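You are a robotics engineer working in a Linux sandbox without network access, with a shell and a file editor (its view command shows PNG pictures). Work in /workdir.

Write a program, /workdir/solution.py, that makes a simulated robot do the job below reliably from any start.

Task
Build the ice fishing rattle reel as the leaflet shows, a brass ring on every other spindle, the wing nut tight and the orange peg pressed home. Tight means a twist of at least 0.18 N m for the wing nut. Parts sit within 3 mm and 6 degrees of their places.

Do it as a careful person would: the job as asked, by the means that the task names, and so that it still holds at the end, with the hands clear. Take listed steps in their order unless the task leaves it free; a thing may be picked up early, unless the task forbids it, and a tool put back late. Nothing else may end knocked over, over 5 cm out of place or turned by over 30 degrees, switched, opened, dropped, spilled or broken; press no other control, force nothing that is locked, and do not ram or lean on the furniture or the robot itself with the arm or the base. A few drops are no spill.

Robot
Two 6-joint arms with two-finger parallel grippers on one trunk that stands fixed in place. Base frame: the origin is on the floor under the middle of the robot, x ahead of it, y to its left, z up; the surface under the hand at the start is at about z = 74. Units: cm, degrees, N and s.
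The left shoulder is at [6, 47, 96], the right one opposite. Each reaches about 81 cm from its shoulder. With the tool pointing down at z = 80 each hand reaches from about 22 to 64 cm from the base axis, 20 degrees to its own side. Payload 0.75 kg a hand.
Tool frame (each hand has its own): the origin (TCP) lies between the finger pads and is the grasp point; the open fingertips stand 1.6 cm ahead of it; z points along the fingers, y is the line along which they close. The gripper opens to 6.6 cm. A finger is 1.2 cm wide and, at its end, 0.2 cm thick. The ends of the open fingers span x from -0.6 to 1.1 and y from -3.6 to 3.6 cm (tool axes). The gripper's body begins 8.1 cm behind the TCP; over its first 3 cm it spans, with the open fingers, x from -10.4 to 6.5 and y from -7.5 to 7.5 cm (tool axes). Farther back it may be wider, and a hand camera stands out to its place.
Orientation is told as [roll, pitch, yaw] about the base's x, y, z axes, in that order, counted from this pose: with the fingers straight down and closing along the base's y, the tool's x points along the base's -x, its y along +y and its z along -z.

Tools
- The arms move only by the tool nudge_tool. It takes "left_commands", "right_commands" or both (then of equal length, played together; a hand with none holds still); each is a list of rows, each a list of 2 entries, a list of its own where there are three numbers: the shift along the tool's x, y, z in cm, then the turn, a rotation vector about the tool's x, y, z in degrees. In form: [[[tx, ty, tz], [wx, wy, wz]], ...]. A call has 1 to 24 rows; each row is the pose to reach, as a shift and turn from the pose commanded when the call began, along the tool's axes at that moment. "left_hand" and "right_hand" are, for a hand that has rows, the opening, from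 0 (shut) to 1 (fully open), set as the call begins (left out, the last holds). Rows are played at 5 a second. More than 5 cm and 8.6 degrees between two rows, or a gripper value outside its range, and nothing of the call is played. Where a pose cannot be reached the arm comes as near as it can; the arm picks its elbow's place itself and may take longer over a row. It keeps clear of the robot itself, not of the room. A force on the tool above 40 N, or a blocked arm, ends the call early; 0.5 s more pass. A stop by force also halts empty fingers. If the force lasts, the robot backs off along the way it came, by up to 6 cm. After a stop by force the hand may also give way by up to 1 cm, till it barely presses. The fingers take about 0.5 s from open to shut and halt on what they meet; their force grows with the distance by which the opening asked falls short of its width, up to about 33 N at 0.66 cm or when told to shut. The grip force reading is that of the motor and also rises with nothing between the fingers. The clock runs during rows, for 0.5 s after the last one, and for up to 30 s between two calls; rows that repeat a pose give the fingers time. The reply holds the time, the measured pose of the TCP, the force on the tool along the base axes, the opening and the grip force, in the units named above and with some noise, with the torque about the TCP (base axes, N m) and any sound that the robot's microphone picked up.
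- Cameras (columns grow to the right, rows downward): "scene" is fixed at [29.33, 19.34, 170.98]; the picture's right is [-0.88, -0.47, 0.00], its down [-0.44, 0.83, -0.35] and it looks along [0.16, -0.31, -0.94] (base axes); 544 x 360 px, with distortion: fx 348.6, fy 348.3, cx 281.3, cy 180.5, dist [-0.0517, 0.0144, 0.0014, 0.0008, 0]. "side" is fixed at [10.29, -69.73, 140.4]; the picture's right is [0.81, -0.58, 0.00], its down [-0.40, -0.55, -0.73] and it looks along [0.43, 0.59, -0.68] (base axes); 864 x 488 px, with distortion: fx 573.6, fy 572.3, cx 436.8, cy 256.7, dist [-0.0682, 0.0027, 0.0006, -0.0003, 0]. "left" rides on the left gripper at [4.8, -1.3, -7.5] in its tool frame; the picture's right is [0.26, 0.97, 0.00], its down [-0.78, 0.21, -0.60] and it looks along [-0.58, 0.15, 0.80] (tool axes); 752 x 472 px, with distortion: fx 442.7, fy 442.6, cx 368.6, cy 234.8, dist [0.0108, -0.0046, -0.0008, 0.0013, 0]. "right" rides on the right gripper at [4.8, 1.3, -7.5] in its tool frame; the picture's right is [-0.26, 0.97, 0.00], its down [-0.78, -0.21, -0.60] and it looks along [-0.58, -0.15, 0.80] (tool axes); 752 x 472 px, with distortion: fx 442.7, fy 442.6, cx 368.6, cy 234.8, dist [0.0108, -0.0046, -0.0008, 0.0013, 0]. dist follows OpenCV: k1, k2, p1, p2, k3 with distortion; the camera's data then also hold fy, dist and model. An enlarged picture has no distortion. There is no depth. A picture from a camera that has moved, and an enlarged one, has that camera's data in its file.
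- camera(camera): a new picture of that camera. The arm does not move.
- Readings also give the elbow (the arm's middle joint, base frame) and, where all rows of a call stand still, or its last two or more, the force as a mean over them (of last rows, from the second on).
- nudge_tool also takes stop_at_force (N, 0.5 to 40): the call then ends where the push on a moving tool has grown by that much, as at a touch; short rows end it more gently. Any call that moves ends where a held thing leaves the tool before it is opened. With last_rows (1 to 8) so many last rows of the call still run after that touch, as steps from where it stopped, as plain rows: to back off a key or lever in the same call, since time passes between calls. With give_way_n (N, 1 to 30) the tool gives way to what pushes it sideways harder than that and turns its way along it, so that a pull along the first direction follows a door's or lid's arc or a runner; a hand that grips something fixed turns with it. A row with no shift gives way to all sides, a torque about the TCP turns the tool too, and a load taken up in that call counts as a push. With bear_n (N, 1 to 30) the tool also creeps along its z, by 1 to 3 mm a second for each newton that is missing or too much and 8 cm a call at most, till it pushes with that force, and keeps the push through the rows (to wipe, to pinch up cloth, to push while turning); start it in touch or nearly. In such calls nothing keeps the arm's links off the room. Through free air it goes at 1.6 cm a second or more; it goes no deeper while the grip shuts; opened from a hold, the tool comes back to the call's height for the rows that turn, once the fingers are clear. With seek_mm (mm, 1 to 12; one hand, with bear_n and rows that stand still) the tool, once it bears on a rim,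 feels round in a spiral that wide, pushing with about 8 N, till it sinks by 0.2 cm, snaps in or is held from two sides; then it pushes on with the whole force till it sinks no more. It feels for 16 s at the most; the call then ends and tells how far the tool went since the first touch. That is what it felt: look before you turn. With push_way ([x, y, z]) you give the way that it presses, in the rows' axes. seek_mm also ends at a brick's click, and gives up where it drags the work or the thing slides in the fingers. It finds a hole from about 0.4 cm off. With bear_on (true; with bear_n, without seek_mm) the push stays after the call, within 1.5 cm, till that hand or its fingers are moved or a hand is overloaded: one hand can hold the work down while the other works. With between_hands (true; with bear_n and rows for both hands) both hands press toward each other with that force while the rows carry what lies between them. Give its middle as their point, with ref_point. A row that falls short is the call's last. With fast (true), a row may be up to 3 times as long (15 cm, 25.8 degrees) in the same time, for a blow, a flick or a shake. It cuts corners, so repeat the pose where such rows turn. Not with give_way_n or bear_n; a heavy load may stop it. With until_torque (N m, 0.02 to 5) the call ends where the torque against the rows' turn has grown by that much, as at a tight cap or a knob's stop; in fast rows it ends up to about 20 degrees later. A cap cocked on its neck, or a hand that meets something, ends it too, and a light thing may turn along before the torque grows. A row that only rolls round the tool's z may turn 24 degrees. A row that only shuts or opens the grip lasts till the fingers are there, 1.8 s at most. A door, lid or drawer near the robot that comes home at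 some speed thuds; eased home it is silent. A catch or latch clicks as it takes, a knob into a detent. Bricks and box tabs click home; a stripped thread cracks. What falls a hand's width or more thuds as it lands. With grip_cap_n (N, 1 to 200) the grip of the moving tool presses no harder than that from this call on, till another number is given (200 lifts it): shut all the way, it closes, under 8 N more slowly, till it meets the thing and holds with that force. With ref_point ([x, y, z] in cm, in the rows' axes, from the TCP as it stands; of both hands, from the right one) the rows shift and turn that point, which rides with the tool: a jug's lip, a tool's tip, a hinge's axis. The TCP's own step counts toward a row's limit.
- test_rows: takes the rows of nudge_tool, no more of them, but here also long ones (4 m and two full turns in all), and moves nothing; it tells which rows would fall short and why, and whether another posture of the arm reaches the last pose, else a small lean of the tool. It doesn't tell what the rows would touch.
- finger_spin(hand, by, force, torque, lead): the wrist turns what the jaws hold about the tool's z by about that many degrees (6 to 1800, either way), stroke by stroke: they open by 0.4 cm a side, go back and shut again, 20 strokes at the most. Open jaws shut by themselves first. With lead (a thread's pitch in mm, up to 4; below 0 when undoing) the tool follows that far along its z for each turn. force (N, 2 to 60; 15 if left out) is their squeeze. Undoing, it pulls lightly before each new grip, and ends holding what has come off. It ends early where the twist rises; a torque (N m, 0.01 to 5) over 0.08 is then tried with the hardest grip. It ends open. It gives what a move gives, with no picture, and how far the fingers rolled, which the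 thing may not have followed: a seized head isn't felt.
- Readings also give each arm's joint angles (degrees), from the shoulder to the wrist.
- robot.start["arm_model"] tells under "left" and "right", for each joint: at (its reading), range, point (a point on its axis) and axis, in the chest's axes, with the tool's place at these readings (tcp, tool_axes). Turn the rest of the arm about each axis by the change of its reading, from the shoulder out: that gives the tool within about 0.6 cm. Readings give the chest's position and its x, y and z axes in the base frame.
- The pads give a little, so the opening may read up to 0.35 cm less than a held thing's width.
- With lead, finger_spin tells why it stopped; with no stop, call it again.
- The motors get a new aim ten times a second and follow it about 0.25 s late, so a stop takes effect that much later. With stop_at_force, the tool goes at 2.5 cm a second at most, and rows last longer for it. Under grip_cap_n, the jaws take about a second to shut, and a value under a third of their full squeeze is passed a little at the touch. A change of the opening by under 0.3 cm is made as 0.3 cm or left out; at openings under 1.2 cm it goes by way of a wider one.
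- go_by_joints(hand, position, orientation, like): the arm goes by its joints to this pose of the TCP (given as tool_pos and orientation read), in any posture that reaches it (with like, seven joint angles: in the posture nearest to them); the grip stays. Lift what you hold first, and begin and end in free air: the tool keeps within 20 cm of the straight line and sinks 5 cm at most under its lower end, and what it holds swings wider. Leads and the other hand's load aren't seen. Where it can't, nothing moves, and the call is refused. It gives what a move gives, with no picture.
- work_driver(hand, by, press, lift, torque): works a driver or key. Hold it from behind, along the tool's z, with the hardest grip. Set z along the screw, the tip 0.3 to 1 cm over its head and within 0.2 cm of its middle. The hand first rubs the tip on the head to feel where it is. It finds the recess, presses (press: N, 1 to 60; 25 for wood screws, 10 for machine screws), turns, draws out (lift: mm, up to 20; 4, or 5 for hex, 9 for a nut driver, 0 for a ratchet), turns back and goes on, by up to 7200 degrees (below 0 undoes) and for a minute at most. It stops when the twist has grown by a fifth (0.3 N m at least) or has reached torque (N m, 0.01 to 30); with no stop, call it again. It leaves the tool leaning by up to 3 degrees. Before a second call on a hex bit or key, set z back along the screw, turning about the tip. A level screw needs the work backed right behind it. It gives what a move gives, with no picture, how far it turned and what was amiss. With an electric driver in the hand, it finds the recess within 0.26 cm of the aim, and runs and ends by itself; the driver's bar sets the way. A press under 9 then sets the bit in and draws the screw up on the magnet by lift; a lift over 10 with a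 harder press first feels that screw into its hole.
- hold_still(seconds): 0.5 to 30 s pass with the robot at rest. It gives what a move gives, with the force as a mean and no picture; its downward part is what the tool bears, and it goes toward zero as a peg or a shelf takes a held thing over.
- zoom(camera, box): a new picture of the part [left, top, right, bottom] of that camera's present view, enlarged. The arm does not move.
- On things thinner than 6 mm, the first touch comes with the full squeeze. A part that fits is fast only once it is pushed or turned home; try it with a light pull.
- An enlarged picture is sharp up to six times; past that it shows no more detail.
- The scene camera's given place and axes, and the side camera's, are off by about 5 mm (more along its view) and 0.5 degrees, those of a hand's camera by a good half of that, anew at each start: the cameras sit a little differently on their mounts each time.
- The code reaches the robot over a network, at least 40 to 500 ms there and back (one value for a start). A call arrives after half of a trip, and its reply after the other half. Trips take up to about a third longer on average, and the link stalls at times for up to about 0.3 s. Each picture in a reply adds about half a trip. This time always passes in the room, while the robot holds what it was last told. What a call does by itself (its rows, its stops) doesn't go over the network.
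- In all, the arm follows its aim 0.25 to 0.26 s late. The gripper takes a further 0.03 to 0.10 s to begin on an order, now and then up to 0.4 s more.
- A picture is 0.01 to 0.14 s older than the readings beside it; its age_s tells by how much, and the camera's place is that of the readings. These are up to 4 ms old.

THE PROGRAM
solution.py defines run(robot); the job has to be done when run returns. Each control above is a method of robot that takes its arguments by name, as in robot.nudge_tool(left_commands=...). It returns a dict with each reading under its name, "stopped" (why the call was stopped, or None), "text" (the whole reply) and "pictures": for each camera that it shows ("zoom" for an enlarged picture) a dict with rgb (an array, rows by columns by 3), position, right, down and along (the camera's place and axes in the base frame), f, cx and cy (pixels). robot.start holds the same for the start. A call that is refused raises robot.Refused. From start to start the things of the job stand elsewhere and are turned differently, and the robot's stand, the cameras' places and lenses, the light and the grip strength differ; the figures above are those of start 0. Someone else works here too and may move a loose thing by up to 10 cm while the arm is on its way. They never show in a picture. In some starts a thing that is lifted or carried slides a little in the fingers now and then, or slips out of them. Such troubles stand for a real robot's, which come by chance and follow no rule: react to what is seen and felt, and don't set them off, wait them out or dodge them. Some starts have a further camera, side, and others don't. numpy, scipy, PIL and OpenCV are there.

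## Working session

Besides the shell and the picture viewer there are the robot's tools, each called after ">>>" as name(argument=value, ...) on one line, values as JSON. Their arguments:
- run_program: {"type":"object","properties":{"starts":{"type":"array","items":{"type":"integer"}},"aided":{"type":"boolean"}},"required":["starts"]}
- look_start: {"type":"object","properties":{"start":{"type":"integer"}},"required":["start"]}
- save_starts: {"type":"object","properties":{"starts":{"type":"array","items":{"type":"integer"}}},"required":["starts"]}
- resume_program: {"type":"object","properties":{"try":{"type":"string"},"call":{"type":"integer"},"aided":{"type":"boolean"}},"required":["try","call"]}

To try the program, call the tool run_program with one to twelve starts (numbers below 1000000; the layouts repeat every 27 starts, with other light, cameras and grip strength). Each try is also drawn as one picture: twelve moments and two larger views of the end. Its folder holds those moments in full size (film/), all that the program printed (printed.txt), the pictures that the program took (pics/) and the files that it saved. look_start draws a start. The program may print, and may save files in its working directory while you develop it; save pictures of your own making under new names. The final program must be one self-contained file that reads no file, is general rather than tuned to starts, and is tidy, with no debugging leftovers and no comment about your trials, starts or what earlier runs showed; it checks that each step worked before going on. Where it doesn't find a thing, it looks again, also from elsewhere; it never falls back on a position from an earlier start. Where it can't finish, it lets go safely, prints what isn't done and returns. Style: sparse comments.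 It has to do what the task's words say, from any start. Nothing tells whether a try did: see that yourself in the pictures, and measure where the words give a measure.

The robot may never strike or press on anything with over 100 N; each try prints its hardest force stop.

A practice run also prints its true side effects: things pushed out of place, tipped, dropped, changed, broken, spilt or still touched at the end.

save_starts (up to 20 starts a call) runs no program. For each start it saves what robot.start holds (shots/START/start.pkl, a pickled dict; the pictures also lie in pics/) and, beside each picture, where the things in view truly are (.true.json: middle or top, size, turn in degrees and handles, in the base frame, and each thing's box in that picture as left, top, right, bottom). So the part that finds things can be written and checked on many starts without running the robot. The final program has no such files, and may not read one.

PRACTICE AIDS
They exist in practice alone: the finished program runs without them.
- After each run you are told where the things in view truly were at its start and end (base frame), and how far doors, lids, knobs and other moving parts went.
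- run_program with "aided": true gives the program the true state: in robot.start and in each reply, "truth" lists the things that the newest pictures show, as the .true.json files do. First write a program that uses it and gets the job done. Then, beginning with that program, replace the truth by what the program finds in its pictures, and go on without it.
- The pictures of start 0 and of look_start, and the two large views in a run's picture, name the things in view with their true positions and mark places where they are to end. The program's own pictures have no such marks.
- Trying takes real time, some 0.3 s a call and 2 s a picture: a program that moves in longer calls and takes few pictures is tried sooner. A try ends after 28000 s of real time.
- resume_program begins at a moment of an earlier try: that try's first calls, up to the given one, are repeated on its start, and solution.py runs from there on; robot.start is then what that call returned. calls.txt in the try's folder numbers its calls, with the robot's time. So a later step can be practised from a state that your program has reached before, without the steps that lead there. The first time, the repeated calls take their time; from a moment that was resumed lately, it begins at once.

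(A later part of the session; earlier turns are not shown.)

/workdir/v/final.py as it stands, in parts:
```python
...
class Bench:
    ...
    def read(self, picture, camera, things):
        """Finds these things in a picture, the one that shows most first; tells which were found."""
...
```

```bash
cd /workdir; cat src/40_arm.py; cat dev.py
```

```text
# ---------------------------------------------------------------- arms

UPPER_ARM, FOREARM, WRIST, BEND = 30.58, 30.0, 19.97, 11.23 * DEG
LOWEST = np.array([-120, -60, 28, -150, 7, -168]) * DEG
HIGHEST = np.array([120, 70, 150, 150, 120, 168]) * DEG
FINGERS_DOWN = np.diag([-1., 1, -1])


def forward(q):
    """The tool's pose from the shoulder."""
    turn = rz(q[0])
    fore = turn @ ry(q[1] + q[2])
    R = fore @ rz(q[3]) @ ry(q[4]) @ rz(q[5])
    return pose(turn @ ry(q[1] + BEND)[:, 2] * UPPER_ARM + fore[:, 2] * FOREARM + R[:, 2] * WRIST, R)


def backward(T):
    w = T[:3, 3] - WRIST * T[:3, 2]
    d, line = np.linalg.norm(w), np.arctan2(np.hypot(w[0], w[1]), w[2])
    a = np.arccos(np.clip((UPPER_ARM ** 2 + d * d - FOREARM ** 2) / (2 * UPPER_ARM * d), -1, 1))
    b = np.arccos(np.clip((FOREARM ** 2 + d * d - UPPER_ARM ** 2) / (2 * FOREARM * d), -1, 1))
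    M = (rz(bearing(w)) @ ry(line + b)).T @ T[:3, :3]
    return np.array([bearing(w), line - a - BEND, a + b + BEND, np.arctan2(M[1, 2], M[0, 2]),
                     np.arccos(np.clip(M[2, 2], -1, 1)), np.arctan2(M[2, 1], -M[2, 0])])


def loads(q):
    """Gravity's torque on each joint, roughly from -1 to 1."""
    upper, s, c = np.sin(q[1] + BEND), np.sin(q[1] + q[2]), np.cos(q[1] + q[2])
    hand = s * np.cos(q[4]) + c * np.cos(q[3]) * np.sin(q[4])
    return np.array([0, .55 * upper + .35 * s + .1 * hand, .78 * s + .22 * hand, -s * np.sin(q[3]) * np.sin(q[4]),
                     c * np.sin(q[4]) + s * np.cos(q[3]) * np.cos(q[4]), 0])


def margin(q, ease=0.):
    """How far a posture is from the joints' limits, and from within ease of a stretched elbow or a straight wrist."""
    return min((q - LOWEST - [0, 0, ease, 0, ease, 0]).min(), (HIGHEST - q).min())


class Arm:
    """One arm. q is what its joints read; at() is where the tool truly is, as far as the filter knows."""
    DOUBT = np.r_[np.array([1, 1, 1, 2, 2, 2, .6, .6, .8, .8]) * DEG, .2, .12, .08, .2]
    SAG = np.array([0, 1.45, .62, .4, .2, 0]) * DEG
    PLAY = np.array([[.12, .35, .35, .24, .22, .25], [0, .65, 0, 0, 0, 0]]) * DEG
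    STIFFNESS = np.array([16000, 16000, 16000, 2000, 2000, 2000])

    def __init__(self, robot, side, belief, pair):
        self.robot, self.side, self.belief, self.pair = robot, side, belief, pair
        self.sign = 1 if side == 'left' else -1
        self.shoulder = np.array([6., 47 * self.sign, 96])
        self.slots = belief.add(len(self.DOUBT))
        belief.loosen(self.slots, self.DOUBT)
        self.trim = np.zeros((2, 6))
        self.take(robot.start)
        self.aim = None
        self.first = Picture(robot.start['pictures'][side])
        self.mount = inv(self.read) @ self.first.T
        self.camera = Frame(belief, self, self.mount, spread(.2, .45, .25, .25))
        self.load, self.snapped = None, False

    def take(self, reply):
        roll, pitch, yaw = np.array(reply[self.side + '_orientation']) * DEG
        self.read = pose(reply[self.side + '_tool_pos'], rz(yaw) @ ry(pitch) @ expm([roll, 0, 0]) @ FINGERS_DOWN)
        self.q = backward(shifted(self.read, -self.shoulder))
        self.width, self.reply = reply[self.side + '_width'], reply

    def error(self, q):
        x = self.belief.x[self.slots]
        return x[:6] + np.r_[0, x[6:10], 0] * loads(q)

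    def root(self):
        return self.shoulder + self.belief.x[self.slots[10]] * UP

    def at(self, q=None):
        q = self.q if q is None else q
        return shifted(forward(q + self.error(q)), self.root()) @ pose(self.belief.x[self.slots[11:]])

    def chain(self):
        return list(self.slots)

    def joints(self, T):
        q = backward(shifted(T @ pose(-self.belief.x[self.slots[11:]]), -self.root()))
        return q - self.error(q - self.error(q))

    def picture(self, box=None):
        if box is None:
            picture = Picture(self.robot.camera(camera=self.side)['pictures'][self.side])
        else:
            picture = Picture(self.robot.zoom(camera=self.side, box=box)['pictures']['zoom'])
        self.q = backward(shifted(picture.T @ inv(self.mount), -self.shoulder))
        return picture

    def anchor(self):
        """Rows count from the commanded pose; this makes that pose known again."""
        self.aim = shifted(forward(self.q + self.lead(self.q, 0)), self.shoulder)
        M = self.aim[:3, :3] @ FINGERS_DOWN
        angles = np.array([np.arctan2(M[2, 1], M[2, 2]), -np.arcsin(M[2, 0]), bearing(M[:, 0])]) / DEG
        with contextlib.suppress(self.robot.Refused):
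            self.take(self.robot.go_by_joints(hand=self.side, position=self.aim[:3, 3].tolist(), orientation=angles.tolist(),
                                              like=list(self.reply[self.side + '_joint angles'])))

    def play(self, aims, opening=None, **options):
        """Commands these joint angles, one after another; tells why the arm stopped early, if it did."""
        last = self.aimed()
        poses = [self.aim]
        for q in aims:
            turn = (23.5 if np.abs(q - last)[:5].max() < 1e-6 else 8.2) * DEG
            for n in itertools.count(int(np.abs(q - last).max() / turn) + 1):
                between = [shifted(forward(p), self.shoulder) for p in np.linspace(last, q, n + 1)]
                steps = np.array([offset(a, b).reshape(2, 3) for a, b in zip(between, between[1:])])
                if (np.linalg.norm(steps, axis=2) < [4.7, turn]).all():
                    break
            poses += between[1:]
            last = q
        if opening is not None:
            options[self.side + '_hand'] = float(np.clip(opening / FULL_OPENING, 0, 1))
        for i in range(1, len(poses), 24):
            rows = [offset(self.aim, T) for T in poses[i:i + 24]]
            options[self.side + '_commands'] = [[x[:3].tolist(), (x[3:] / DEG).tolist()] for x in rows]
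            try:
                reply = self.robot.nudge_tool(**options)
            except self.robot.Refused as refusal:
                self.aim = None
                raise Trouble(f'the {self.side} arm did not take a move ({refusal})') from None
            self.aim = poses[i + len(rows) - 1]
            self.snapped |= 'snap' in reply['text']
            stopped = 'out of reach' if 'out of reach' in reply['text'] else reply['stopped']
            for arm in self.pair:
                arm.take(reply)
                if reply['stopped'] or stopped and arm is self:
                    arm.aim = None
            TRACE('reply', self)
            for arm in self.pair:
                if arm.load and ('left the tool' in reply['text'] or arm.width < .25):
                    part, arm.load = arm.load, None
                    part.lose()
                    raise Trouble(f'the {part.name} slipped out of the fingers')
            if stopped:
                return stopped

    def lead(self, q, way):
        """How far the command must be ahead of joints that move this way, against weight and friction."""
        load = loads(q)
        return self.trim[0] - self.SAG * load + way * (self.PLAY[0] + self.PLAY[1] * np.abs(load) + self.trim[1])

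    def follow(self, path, opening=None, free=True, extra=0., **options):
        """Goes along a path of joint readings and eases into its end."""
        if self.aim is None:
            self.anchor()
        way, aims, mark, q0 = np.zeros(6), [], self.q, self.q
        before = path[-2] if len(path) > 1 else self.q
        if np.abs(path[-1] - before).max() > DEG:
            path = path[:-1] + [before + k * (path[-1] - before) for k in (.6, .9, 1)]
        for q in path:
            moved = np.abs(q - mark) > np.array([.03, .05, .06, .1, .1, .15]) * DEG
            way, mark = np.where(moved, np.sign(q - mark), way), np.where(moved, q, mark)
            aims.append(q + self.lead(q, way))
        aims = list(np.array(aims) + extra)
        stopped = self.play(aims + aims[-1:], opening, **options)
        short = path[-1] - self.q
        TRACE('move', self, q0, path, aims[-1], way, free, stopped)
        if stopped == 'out of reach':
            stopped = self.play(aims[-1:] * 2)
        if free and stopped:
            raise Trouble(f'the {self.side} arm was stopped on its way')
        if free and np.abs(short).max() > 2.5 * DEG:
            self.aim = None
        elif free:
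            self.trim += .12 * np.clip(short, -.5 * DEG, .5 * DEG) * [np.abs(way), .5 * way]
        return stopped

    def tip(self):
        return apply(self.at(), FINGERTIP)

    def hang(self, T):
        """How far the load hangs under the fingertips with the tool at this pose."""
        if self.load is None:
            return 0.
        return apply(T, FINGERTIP)[2] - apply(T @ self.load.local(), self.load.shape.skin)[:, 2].min() + .5

    def jacobian(self, point):
        return np.array([apply(self.at(self.q + d), point) - apply(self.at(), point) for d in np.eye(6) * 1e-4]).T / 1e-4

    def line(self, start, goal, step):
        """Joint readings along a straight line of the tool."""
        x = offset(start, goal)
        n = int(max(np.linalg.norm(x[:3]) / step, np.linalg.norm(x[3:]) / (2.2 * step * DEG))) + 1
        return [self.joints(bump(start, x * k / n)) for k in range(1, n + 1)]

    def glide(self, goal, step=1.5, **options):
        return self.follow(self.line(self.at(), goal, step), **options)

    def aimed(self):
        if self.aim is None:
            self.anchor()
        return backward(shifted(self.aim, -self.shoulder))

    def grip(self, opening, rows=3, **options):
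        return self.play([self.aimed()] * rows, opening, **options)

    def roll(self, angle, step, opening=None, wait=0, **options):
        """Turns the last joint alone, after some rows of rest for the fingers."""
        q = self.aimed()
        return self.play([q + a * np.eye(6)[5] for a in [0] * wait + list(spaced(0, angle, step)[1:])], opening, **options)

    def springs(self, force):
        """How far the joints' commands must go on for the fingertips to push with this force."""
        return self.jacobian(FINGERTIP).T @ force / self.STIFFNESS

    def arc(self, q0, q1, floor):
        """Joint readings from one posture to another, raised where the fingertips would dip under the floor."""
        A, B = self.at(q0), self.at(q1)
        n = int(max(np.abs(q1 - q0).max() / (6 * DEG), np.linalg.norm(A[:3, 3] - B[:3, 3]) / 3.5)) + 1
        path = []
        for k in range(1, n):
            q = q0 + (q1 - q0) * k / n
            for _ in range(3):
                tip = apply(self.at(q), FINGERTIP) - self.shoulder
                q[1] -= max(floor - self.shoulder[2] - tip[2], 0) / max(np.hypot(tip[0], tip[1]), 20)
            path.append(q)
        return path + [q1]


# ---- dev hooks
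import pickle, time, os, sys, json, glob
np.set_printoptions(precision=2, suppress=True, linewidth=200)
LOG = {'move': [], 'seen': [], 'n': 0, 'verbose': 1.2, 'save': 1}
def draw(pic, shape, T, im=None, cover=None, col=(0, 255, 255)):
    im = pic.rgb.copy() if im is None else im
    P, D = pic.outline(shape, T, cover or Group())
    for u, v in np.round(pic.pixel(apply(T, P))).astype(int): im[v:v + 2, u:u + 2] = col
    return im
def TRACE(kind, *a, **k):
    if kind == 'move':
        arm, q0, path, aim, way, free, stopped = a
        LOG['move'].append(dict(side=arm.side, t=arm.reply['t'], q0=q0, goal=path[-1], n=len(path), aim=aim, way=way, free=free, q=arm.q, trim=arm.trim.copy()))
        if LOG['verbose'] > 1.5: print('   move', arm.side, arm.reply['t'], len(path), 'short', (path[-1] - arm.q) / DEG, 'miss', apply(arm.at(path[-1]), FINGERTIP) - apply(arm.at(), FINGERTIP))
    elif kind == 'sight':
        thing, pic, camera, cover, ok, found, shape = a
        cands = LOG.get('cands', [])
        share, odd, miss, parts = next((c[1:] for c in cands if found and c[0] is found[1]), (0, 0, np.zeros(6), (0, 0, 0)))
        T = found[1] if ok else inv(camera.at()) @ thing.at()
        arm = camera.parent if isinstance(camera.parent, Arm) else getattr(camera.parent, 'parent', None) if isinstance(camera, Frame) else None
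        hand = isinstance(arm, Arm)
        if hand and not hasattr(pic, 'n'):
            LOG['n'] += 1; pic.n = LOG['n']; pic.im = pic.rgb.copy()
        if not ok or share < .65 or odd > 12: LOG['odd'] = True
        if LOG['verbose'] and thing.name != 'fingers' and sys._getframe(2).f_code.co_name != ('rummage' if not ok else '') and (not ok or share < .62 or odd > 15 or LOG['verbose'] > 1.2): print(f'  [{getattr(pic, "n", "-")}] {"seen" if ok else "MISS"} {thing.name} share {share:.2f}' + (f' ({parts[0]:.2f} {parts[1]}/{parts[2]})' if parts and parts[0] > share else '') + f' odd {odd:.1f}', *([miss[:3], miss[3:] / DEG] if ok else []))
        if LOG['save'] and hand:
            draw(pic, shape, T, pic.im, cover, (0, 255, 255) if ok else (255, 0, 0))
            cv2.putText(pic.im, str(pic.n), (5, 22), 0, .7, (255, 255, 0), 2)
            cv2.imwrite(f'{LOG.get("dir", ".")}/see{pic.n:03d}.jpg', pic.im[..., ::-1], [cv2.IMWRITE_JPEG_QUALITY, 85])
        if ok and hand:
            LOG['seen'].append(dict(n=pic.n, side=arm.side, q=arm.q, name=thing.name, slot=thing.slots[0], T=T, info=found[2], held=thing.parent is arm, mount=arm.mount, miss=miss, share=share, odd=odd, parts=parts))
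    elif kind == 'share': LOG['share'] = a
    elif kind == 'cand':
        LOG['cands'] = LOG.get('cands', [])[-12:] + [(a[2], a[4], a[5], a[6], LOG.get('share'))]
        if LOG['verbose'] > 2: print('     cand', a[0].name, a[4:], a[2][:3, 3])
    elif kind == 'planned':
        t, p = a
        LOG['plan'] = f'{t.name} ({t.place()[0]:.0f},{t.place()[1]:.0f}) ' + (f'{p.arm.side[0]} tilt {np.arccos(-p.hold.T[2, 2]) / DEG * np.sign(-p.hold.T[2, 0] or 1):.0f} w {p.hold.width:.1f}+{p.hold.room} hc {p.hold.cost:.1f} drop {p.drop} cost {p.cost:.1f}' if p.arm else 'NONE')
        if LOG['verbose'] > 1.3: print('PLAN', LOG['plan'])
    elif kind == 'check':
        if LOG['save']:
            b = a[0]; n = b.robot.n
            open(f'ck_{n}.pkl', 'wb').write(freeze((n, LOG['n'], b)))
            print(f'== call {n} t {LOG.get("t", 0):.0f} pic {LOG["n"]}', a[1].__name__, *[s.name for s in b.open_slots()[:a[1].__name__ == 'mount']])
    elif kind == 'crash':
        import traceback
        if not isinstance(a[0], Trouble): print('CRASH', traceback.format_exc()[-900:])
    elif kind == 'views':
        b = a[0]; LOG['leads'] = []
        if LOG['save']:
            firsts = [m.first for m in b.arms]
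            for m in b.arms: m.first = None
            open(f'views{LOG["n"] + 1:03d}.pkl', 'wb').write(freeze(a))
            for m, f in zip(b.arms, firsts): m.first = f
    elif kind == 'leads':
        LOG['leads'] = [(l.share, l.T) for l in a[1]]
        if LOG['verbose'] > 1.2:
            for l in a[1]: print('      lead %.2f %.0f' % l[:2], apply(l.T, a[0].shape.skin.mean(0)), round(lean(l.T) / DEG))
    elif kind == 'deduced':
        views, part = a; found = sorted(LOG.pop('leads', []), key=lambda l: -l[0])
        mid = lambda T: apply(T, part.shape.skin.mean(0))
        found = found[:1] + [l for l in found if np.linalg.norm(mid(l[1]) - mid(found[0][1])) > 1.5][:1]
        LOG['n'] += 1
        print(f'  [{LOG["n"]}]', 'nothing' if part.lost() else 'FOUND' + ' lying' * bool(part.lying()) + ' lean %.0f' % (lean(part.at() @ inv(part.lie)) / DEG), part.name, *[f'{s:.2f} {mid(T)} {lean(T) / DEG:.0f}' for s, T in found])
        if LOG['save']:
            ims = []
            for pic, camera, cover, mask in views:
                im = pic.rgb.copy(); im[mask > 0] = im[mask > 0] * .75
                for (s, T), col in list(zip(found, [(255, 0, 0) if part.lost() else (0, 255, 0), (255, 0, 255)]))[::-1]: draw(pic, part.shape, inv(camera) @ T, im, cover, col)
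                ims.append(im)
            im = np.hstack(ims); cv2.putText(im, str(LOG['n']), (5, 22), 0, .7, (255, 255, 0), 2)
            cv2.imwrite(f'{LOG.get("dir", ".")}/hunt{LOG["n"]:03d}.jpg', im[..., ::-1], [cv2.IMWRITE_JPEG_QUALITY, 85])
    elif kind == 'keep': LOG['kept'] = LOG['plan']
    elif kind == 'kept': LOG['plan'] = LOG.pop('kept', None)
    elif kind == 'reply':
        r = a[0].reply; heard = [l.strip() for l in r['text'].split('\n') if 'heard' in l or 'short' in l]
        LOG['t'] = r['t']
        if heard or (r['stopped'] and 'torque grew' not in r['stopped']): print('   t', r['t'], *heard, (r['stopped'] or '')[:110])
    elif kind == 'stock':
        LOG['stock'] = LOG.get('stock', 0) + 1
        if LOG['save']:
            draw_all(*a[:3], f'over{LOG["stock"]}.jpg'); v = a[1]
            pickle.dump(dict(png=cv2.imencode('.png', v.rgb)[1], T=v.T, f=v.f, centre=v.centre), open(f'over{LOG["stock"]}.pkl', 'wb'))
        print('STOCK lost:', [t.name for t in a[0].things if t.lost()], 'located', [(t.name, t.place()) for t in a[3]])
    elif kind == 'note' and LOG['verbose'] >= k.get('level', 0):
        print(*a)
def truth(n):
    names = {}
    for f in glob.glob(f'/workdir/shots/{n}/pics/*.true.json'):
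        for t in json.load(open(f))['things']: names[(t['name'], tuple(t['centre']))] = t
    return list(names.values())
def draw_all(b, pic, cam, name):
    im = pic.rgb.copy(); back = inv(cam.at())
    for t in b.things:
        if not t.lost():
            P, D = pic.outline(t.shape, back @ t.at(), Group())
            for u, v in np.round(pic.pixel(apply(back @ t.at(), P))).astype(int): im[v, u] = (0, 255, 255)
            if t.parent is None: cv2.putText(im, t.name, tuple((pic.pixel(apply(back, t.place())) + 12).astype(int).tolist()), 0, .7, (255, 255, 0), 2)
    for u, v in np.round(pic.pixel(apply(back @ b.leaflet.at(), LEAFLET.points))).astype(int):
        if u >= 0 and v >= 0: im[v:v + 3, u:u + 3] = (255, 0, 255)
    if name: cv2.imwrite(name, im[..., ::-1])
    return im
class Counting:
    def __init__(s, robot, n=0): s.r, s.start, s.Refused, s.n = robot, robot.start, robot.Refused, n
    def __getattr__(s, name):
        f = getattr(s.r, name)
        def g(**k):
            s.n += 1
            return f(**k)
        return g
import io
def freeze(obj):
    class P(pickle.Pickler):
        def persistent_id(s, o):
            if isinstance(o, (Counting, Fake)): return ('robot', 0)
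            if isinstance(o, type) and globals().get(o.__name__) is o: return ('g', o.__name__)
            if isinstance(o, Kind) and o.name in KINDS: return ('kind', o.name)
            if isinstance(o, Picture): return ('pic', cv2.imencode('.png', o.rgb)[1].tobytes(), o.f, o.centre, o.dist, o.T)
            if isinstance(o, (Lathe, Block, Group)):
                for k, v in globals().items():
                    if v is o: return ('g', k)
    f = io.BytesIO(); P(f).dump(obj)
    return f.getvalue()
class Fake:
    def __init__(s, start=None): s.start = start
def thaw(data, robot=None):
    class U(pickle.Unpickler):
        def persistent_load(s, p):
            if p[0] == 'pic':
                T = p[5]
                return Picture(dict(rgb=cv2.imdecode(np.frombuffer(p[1], 'u1'), 1), f=p[2][0], fy=p[2][1], cx=p[3][0], cy=p[3][1], dist=p[4], position=T[:3, 3], right=T[:3, 0], down=T[:3, 1], along=T[:3, 2]))
            return (robot or Fake()) if p[0] == 'robot' else globals()[p[1]] if p[0] == 'g' else KINDS[p[1]]
    obj = U(io.BytesIO(data)).load()
    for b in obj:
        for a in getattr(b, 'arms', []) if isinstance(b, Bench) else []: a.pair = b.arms
    return obj
def checkpoint(obj, robot, name):
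    open(f'ck_{name}.pkl', 'wb').write(freeze((robot.n, LOG['n'], obj)))
    print('CK', name, robot.n)
def restore(path, robot):
    robot.n, LOG['n'], obj = thaw(open(path, 'rb').read(), robot)
    return obj
plain_read = Bench.read
def read_and_keep(self, picture, camera, things):
    firsts = [a.first for a in self.arms]; replies = [a.reply for a in self.arms]
    for a in self.arms: a.first = None; a.reply = {k: v for k, v in a.reply.items() if k != 'pictures'}
    data = freeze((self, picture, camera, things)) if LOG['save'] else None
    for a, f, r in zip(self.arms, firsts, replies): a.first, a.reply = f, r
    LOG['odd'] = False
    out = plain_read(self, picture, camera, things)
    if data and (LOG['odd'] or LOG['save'] > 1): open(f'pre{picture.n:03d}.pkl', 'wb').write(data)
    return out
Bench.read = read_and_keep
```

```bash
cd /workdir; sed -n '375,420p' runs/056_start340/calls.txt | cut -c1-200; python - <<'E'
import pickle,numpy as np
print(open('/workdir/runs/056_start340/log.txt').read().split('\n')[185:240])
E
```

```text
375 881.3 s nudge_tool
376 881.5 s camera
377 884.1 s nudge_tool
378 886.2 s nudge_tool
379 887.5 s nudge_tool
380 888.8 s nudge_tool
381 890.1 s nudge_tool
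382 891.4 s nudge_tool
383 892.7 s nudge_tool
384 893.9 s nudge_tool
385 895.2 s nudge_tool
386 896.5 s nudge_tool
387 897.8 s nudge_tool
388 899.1 s nudge_tool
389 900.4 s nudge_tool
390 901.7 s nudge_tool
391 903.1 s nudge_tool
392 904.3 s nudge_tool
393 905.6 s nudge_tool
394 906.9 s nudge_tool
395 908.2 s nudge_tool
396 909.5 s nudge_tool
397 910.8 s nudge_tool
398 912.0 s nudge_tool
399 913.3 s nudge_tool
400 914.6 s nudge_tool
401 915.9 s nudge_tool
402 917.2 s nudge_tool
403 918.5 s nudge_tool
404 919.7 s nudge_tool
405 921.0 s nudge_tool
406 922.1 s nudge_tool
407 923.4 s nudge_tool
408 924.5 s nudge_tool
409 925.8 s nudge_tool
410 926.6 s nudge_tool
411 927.7 s nudge_tool
412 929.9 s nudge_tool
413 930.0 s camera
414 932.3 s nudge_tool
415 937.8 s nudge_tool
416 939.3 s nudge_tool
417 939.5 s camera
418 943.1 s nudge_tool
419 943.3 s zoom
420 949.3 s nudge_tool
['  land [-0.05  0.08  0.02]', '  gripped wing nut 3.68 [-0.03 -0.09 -0.02]', '  doubt wing nut 0.046 [np.True_, np.True_]', '  lower 0.70 [0.04 0.06 0.08]', '  lower -0.20 [0.04 0.01 0.21]', '  nut start [0.07 0.02 0.  ]', '  seated wing nut [-0.   -0.02  0.04] 0.1', '== call 310 t 728 pic 64 screw_down', '  nut at [ 0.   -0.03 12.88] base [ 43.08 -11.23]', '    land [0.02 0.01 0.1 ]', '  stroke 0 182 1.54 0.0 False', '    land [-0.03 -0.2   0.05]', '  stroke 1 180 1.54 0.05 False', '    land [-0.06  0.11 -0.12]', '  stroke 2 179 1.59 0.05 False', '  nut at [ 0.   -0.01 12.7 ] base [ 43.08 -11.24]', '    land [ 0.02 -0.09  0.03]', '  stroke 3 179 1.54 0.03 False', '    land [ 0.11  0.12 -0.03]', '  stroke 4 179 1.59 0.06 False', '    land [-0.26 -0.29 -0.31]', '    land [0.16 0.02 0.2 ]', '  stroke 5 181 1.52 0.01 False', '  nut at [ 0.   -0.   12.52] base [ 43.1  -11.23]', '    land [0.11 0.16 0.07]', '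  stroke 6 178 1.56 0.06 False', '    land [-0.02 -0.05  0.1 ]', '  stroke 7 180 1.54 0.03 False', '    land [-0.01  0.08 -0.04]', '  stroke 8 180 1.59 0.04 False', '  nut at [ 0.    0.01 12.33] base [ 43.11 -11.19]', '    land [-0.04 -0.1  -0.  ]', '  stroke 9 179 1.56 0.05 False', '    land [0.05 0.06 0.  ]', '  stroke 10 180 1.56 0.05 False', '    land [ 0.01 -0.09 -0.06]', '  stroke 11 180 1.56 0.09 False', '  nut at [-0.    0.02 12.15] base [ 43.13 -11.19]', '    land [0.02 0.1  0.04]', '  stroke 12 49 1.54 -0.13 True', '  nut at [ 0.    0.01 12.1 ] base [ 43.19 -11.15]', '    land [-0.03  0.13 -0.02]', '  tight [0.1, 0.09, 0.19, 0.19, 0.19, 0.21, 0.23, 0.24, 0.09, 0.12, 0.14, 0.15, 0.11, 0.14, 0.13, 0.17, 0.15, 0.2, 0.21, 0.18, 0.21, 0.21, 0.17, 0.19, 0.2, 0.23, 0.26, 0.24, 0.28, 0.24, 0.55]', '  stroke 13 178 1.66 0.34 True', '  nut at [-0.    0.02 12.13] base [ 43.04 -11.02]', '  tail 95.4 0.34', '  tail 95.3 0.29', '== call 419 t 943 pic 73 mount peg', 'MOUNT peg (40,-36) r tilt 54 w 1.6+1.4 hc 0.0 drop 0 cost 0.9', '  land [ 0.13 -0.03  0.01]', '  gripped peg 1.45 [ 0.02 -0.04 -0.13]', '  doubt peg 0.143 [np.False_]', '  doubt far 0.133', '  lower 1.90 [-0.08 -0.02 -0.01]', '  lower 0.55 [-0.01  0.    0.37]']
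```

```bash
cd /workdir; cat src/25_parts.py; cat exp_nut2.py | head -60
```

```text
def section(xs, ys, z):
    return list(itertools.product(xs, ys, [z]))


FULL_OPENING = 6.6
FINGERTIP = np.array([.27, 0, 1.6])
FINGER = Block(section((-.23, .77), (0, .2), 1.6) + section((-1.92, 1.76), (.48, 2.3), -3.3), 5)
KNUCKLE = Block(section((-1.92, 1.76), (.48, 2.3), -3.3) + section((-2.7, 2.9), (.6, 2.7), -4.6)
                + section((-2.7, 2.9), (.7, 2.7), -5.8) + section((-2, 2), (.8, 2.7), -7.3))
HOUSING = [box((-2, 2.1), (-7.5, 7.5), (-9.8, -7.2)), box((2, 6.5), (-2.4, 2.4), (-9.4, -7)),
           box((-4.2, 3.2), (-4, 4), (-23, -8.3)),
           Block([(x, y, z) for y in (-2.7, 2.7)
                  for x, z in ((-10.3, -9.1), (-11.5, -11.6), (-7.5, -13.7), (-4, -11), (-4, -13.3))])]


def jaws(width, shapes=(FINGER, KNUCKLE)):
    return [(shape, pose((0, s * width / 2, 0), np.diag([1, s, 1]))) for s in (1, -1) for shape in shapes]


def at_height(z):
    return pose((0, 0, z))


TAIL = 14.8
BOARD = Block([x * heading(0) + r * heading(a) + z * UP for x, r, n in ((0, 5.5, 48), (15, 2.2, 18))
               for a in np.arange(n) * 2 * np.pi / n for z in (.22, 2)], 2.5, slack=.15)
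AXLE = Lathe([(.39, 2), (.39, 11.25), (.4, 12.85), (.3, 13)])
SOCKET = Pit([(.415, 1.88), (.535, 2)])
BASE = Group(BOARD, AXLE, (SOCKET, pose((TAIL, 0, 0))))
SPACER = tube(1.1, .44, 1.2, .05, .1)
DISC = Lathe([(6, 0), (6, 1), (1.5, 1.001), (1.5, 2.35), (1.45, 2.4)], bore(.44, 2.4, .1), bore(.44, 1, .12))
SLEEVE = tube(1.3, .44, 3.15, .05, .1)
SPINDLE = Lathe([(.25, 0), (.4, .15), (.4, .899), (.6, .9), (.7, 1), (.7, 5.4), (.6, 5.5), (.4, 5.501), (.4, 6.25),
                 (.25, 6.4)])
RING = tube(1.15, .82, 1.2, .05, .08)
WASHER = tube(1.4, .44, .4, .04, .06)
COLLAR = tube(1.1, .44, .5, .04, .08)
BOSS = 1.7
WING = [(.84, .16), (1.2, .2), (1.91, 1.12), (1.96, 1.7), (1.61, 1.98), (1.11, 1.75), (.65, 1)]
NUT = Group(Lathe([(.9, 0), (.765, 1.02)], [(.435, 0), (.435, 1.02)]),
            *[Block([(s * x, y, z) for x, z in WING for y in (-.16, .16)], 6) for s in (1, -1)])
PEG = Lathe([(.27, 0), (.4, .16), (.4, 1.399), (.8, 1.4), (.8, 3.6), (.4, 4), (.4, 4.4), (.8, 4.8), (.8, 5.1),
             (.63, 5.25)])
RACK = box((-6, 6), (-4, 4), (0, 2.2))
TRAY = Group(box((-1.85, 8.15), (-2.2, 2.2), (0, 1.2)), box((-1.65, 6.15), (-.67, .67), (1.2, 2)),
             box((8.15, 12.15), (-2.2, 2.2), (0, 2.8)))

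RACK_SEATS = [pose((x, y, 1.3)) for x in (-4, 0, 4) for y in (-2.2, 2.2)]
TRAY_SEATS = {'washer': pose((0, 0, 2)), 'collar': pose((4.5, 0, 2))}
LEAFLET = Block([(x, y, z) for y in (-21.5, 21.5) for x, z in ((0, 0), (15, 28), (22, 28), (22, 0))])
PLATFORM = box((-20, 18.3), (-62, 62), (80, 86.3))

FINISHED = Group(BOARD, Lathe([(6, 3.2), (6, 9.8), (1.5, 9.81), (1.5, 12), (2, 14.2), (.3, 14.21)]))


def on_side(radius, length):
    return at_height(radius) @ pose(R=ry(np.pi / 2)) @ at_height(-length / 2)


STANDING = np.eye(4)
# grip: how high above the part's foot the fingertips take it; period: the turn after which it looks the same;
# lies: the ways in which it can rest on the bench, the steadiest first
Kind = collections.namedtuple('Kind', 'name shape colour width grip period lies', defaults=('', 0, 0, 0, [STANDING]))
KINDS = {k.name: k for k in (
    Kind('reel arm', BASE, 'tan', .8, 6.5, 2 * np.pi),
    Kind('disc', DISC, 'tan', 3, 1.15, np.pi / 3),
    Kind('rack', RACK, 'tan', period=np.pi),
    Kind('tray', TRAY, 'tan', period=2 * np.pi),
    Kind('peg', PEG, 'red', 1.6, 2.4, lies=[on_side(.8, PEG.high), STANDING]),
    Kind('spindle', SPINDLE, 'green', 1.4, 3.5, lies=[on_side(.7, SPINDLE.high), STANDING]),
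    Kind('spacer', SPACER, 'white', 2.2, .1, lies=[STANDING, on_side(1.1, SPACER.high)]),
    Kind('sleeve', SLEEVE, 'black', 2.6, 1.2, lies=[STANDING, on_side(1.3, SLEEVE.high)]),
    Kind('ring', RING, 'brass', 2.3, .1, lies=[STANDING, on_side(1.15, RING.high)]),
    Kind('washer', WASHER, 'red', 2.8, -.55),
    Kind('collar', COLLAR, 'steel', 2.2, -.55),
    Kind('wing nut', NUT, 'steel', 3.9, .15, np.pi,
         [STANDING] + [pose((-1, 0, .88), ry(97 * DEG) @ rz(a * DEG)) for a in (71, 109)]))}


def run(robot):
    try: job(Counting(robot))
    except Trouble as e: print('TROUBLE',e)
    finally: pickle.dump(LOG,open('log.pkl','wb'))
def job(robot):
    b,th=restore('/workdir/runs/019_start0/ck_e.pkl',robot);L,R=b.arms;base=b.base;arm=R
    nut=th['nut'][0];d2=th['disc'][1]
    b.use(R)
    b.inspect(R,nut.place(),20,[nut])
    nut.kind=nut.kind._replace(width=1.7)
    p=plan(b,nut,base.at()@at_height(12.85),.15,[0],0,spins=[23,0,1,11,12,13],arms=[R])
    _,G,turn,drop=p
    b.pick(R,nut,G)
    seat=Seat(base,pose(12.85*UP,rz(turn)))
    b.travel(R,seat.at()@at_height(2.6)@inv(nut.local()))
    def state(tag):
        r=R.reply;lag=(backward(shifted(R.aim,-R.shoulder))[5]-R.q[5])/DEG if R.aim is not None else 99
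        print(tag,'q6 %.1f lag %.1f'%(R.q[5]/DEG,lag),'w',R.width,'ax',apply(inv(base.at()),apply(R.at(),[0,0,1.6])),'Fz',r['right_wrist_force'][2],'Mz',r['right_ft_torque'][2],(r['stopped'] or '')[:60],*[l for l in r['text'].split('\n') if 'sound' in l or 'heard' in l])
    def look(held=False):
        b.jostle();base.loosen(spread(.2,0,0,0));b.cage.loosen(spread(0,0,0,6));nut.loosen(spread(.02,.15,1,8) if not held else spread(.1,.2,3,3));b.see(R,d2,nut)
        N=inv(base.at())@nut.at()
        print('  nut',N[:3,3],N[:2,2]/DEG,'wings',round(wrap(yaw_of(nut.at())-bearing(R.at()[:3,1]),np.pi)/DEG),'base',base.place(),round(yaw_of(base.at())/DEG,1))
        return N
    for attempt in range(3):
        look(True)
        m=b.lower(R,seat,.7,.5)
        b.lower(R,seat,-.15-.5*m[2],.3,-.5*m*[1,1,0],free=False)
        state('down')
        N=look(True)
        if np.linalg.norm(N[:2,3])<.1 and N[2,3]<13: break
        b.lower(R,seat,1.6,.5,free=False)
    else: return
    R.grip(6.6);R.load=None
    nut.put(base,upright(0,0,12.85,yaw_of(N)),spread(.02,.1,1,3))
    R.glide(shifted(R.at(),3*UP));look()
    bias=np.zeros(3)
    def regrip():
        p=apply(base.at(),(nut.local()[2,3]+.35)*UP)
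        for attempt in range(3):
            goal=pose(p+bias+1.6*UP,facing(yaw_of(nut.at()),0))
            q=R.joints(goal);q[5]=wrap(q[5]+75*DEG,np.pi)-75*DEG;hi=R.joints(shifted(R.at(q),UP))
            R.follow([np.r_[hi[:5],R.q[5]],hi]+R.line(R.at(hi),R.at(q),.4),opening=5.6)
            miss=apply(R.at(),[0,0,1.6])-p;bias[:]-=.5*miss
            print('     land',miss)
            if abs(miss[2])<.3 and np.linalg.norm(miss[:2])<.35: break
    for k in range(18):
        if k%3==0 and k: R.grip(5.6,rows=2);look()
        regrip()
        q=R.aimed();dq=R.springs(-8*UP);q0=R.q[5]
        R.play([q]*4+[q+dq/2,q+dq],0);state(f'{k} press')
        if not 1.3<R.width<1.8: return
        stop=R.roll(100*DEG-q0,12*DEG,until_torque=.14);state(f'{k} turn')
        nut.put(base,upright(0,0,max(12.1,nut.local()[2,3]-.06*(R.q[5]-q0)/np.pi),yaw_of(nut.local())+q0-R.q[5]),spread(.02,.1,1,6))
        if stop: break
        R.play([R.aimed()-dq/2,R.aimed()-dq])
    R.grip(5.6);look()
    checkpoint((b,th,seat),robot,'g')
    regrip()
    q=R.aimed();dq=R.springs(-22*UP)
    R.play([q]*4+[q+dq/2,q+dq],0);state('press')
```

```bash
cd /workdir; grep -l RESUME *.py; cat exp_tmp.py | head -40; cat exp_thin.py | head -30; cat lg.sh
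```

```text
exp.py
exp_e.py
exp_far.py
exp_full.py
exp_roll.py
exp_slip.py
exp_thin.py
exp_tmp.py
solution.py
final_run = run
def run(robot):
    import traceback
    log = open('log.txt', 'w'); out = sys.stdout; brief = []
    class Tee:
        def write(s, x): log.write(x); log.flush(); brief.append(x)
        def flush(s): pass
    sys.stdout = Tee(); robot = Counting(robot)
    try:
        RESUME(robot) if 'RESUME' in globals() else final_run(robot)
    except Exception:
        print('CRASH', traceback.format_exc()[-900:])
    finally:
        sys.stdout = out
    pickle.dump({k: LOG[k] for k in ('move', 'seen')}, open('LOG.pkl', 'wb'))
    text = ''.join(brief); lines = text.split('\n')
    keep = [l for l in lines if any(w in l for w in ('looking again', 'Stopped', 'built', 'thud', 'crack', 'tight', 'TRUE'))]
    print('\n'.join(l[:LOG.get("wide",150)] for l in keep[-LOG.get('keep',8):]), text[text.index('CRASH'):] if 'CRASH' in text else '', f't {LOG.get("t", 0):.0f} calls {robot.n} pics {LOG["n"]}')
def RESUME(robot):
    b=Builder(robot)
    for arm in b.arms: b.find_fingers(arm,arm.first);b.park(arm)
    b.survey();b.calibrate();LOG['keep']=40
    rng=np.random.default_rng(int(abs(b.arms[0].first.T[0,3])*1e5))
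    for k in range(14):
        part=b.parts[['washer','collar'][k%2]][0]
        try:
            if not b.surveyed: b.survey()
            around=Obstacles(b,part.place(),[part]);want=rng.choice([0,10,20,28,35,41,-20,-30,-40])
            ways=[(pick_cost(a,part,h,around)+.2*abs(np.arccos(-h.T[2,2])/DEG-abs(want))+3*rng.random(),a,h) for h in holds(part) if h.sink and h.room>1 for a in [b.nearest_arm(part.place())]]
            c,arm,hold=min(ways,key=lambda w:w[0]);on=part.parent is not None
            b.pick(part,Plan(0,arm,hold,0,0));w=arm.width
            arm.glide(shifted(arm.at(),4*UP));ok=b.look_in_hand(arm)
            x=offset(inv(hold.T),part.local())
            print('TRUE',part.name[:3],'tray' if on else 'bench','tilt %.0f'%(np.arccos(-hold.T[2,2])/DEG),w,ok[0],x[:3],(x[3:5]/DEG).round(0))
            b.shift(part,b.base.at())
        except Trouble as t:
            print('TRUE fail',t,'tilt %.0f'%(np.arccos(-hold.T[2,2])/DEG),arm.width);b.surveyed=False;b.suspect=t.suspect
#!/bin/bash
# lg.sh run start [from] [lines] [width]
grep -v "^  lower\|^  land\|^    land\|gripped\|stroke\|MISS spindle share 0.[0-3]\|== call.* audit" runs/$1_start$2/log.txt | sed -n "/${3:-.}/,\$p" | head -${4:-60} | cut -c1-${5:-150}
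```

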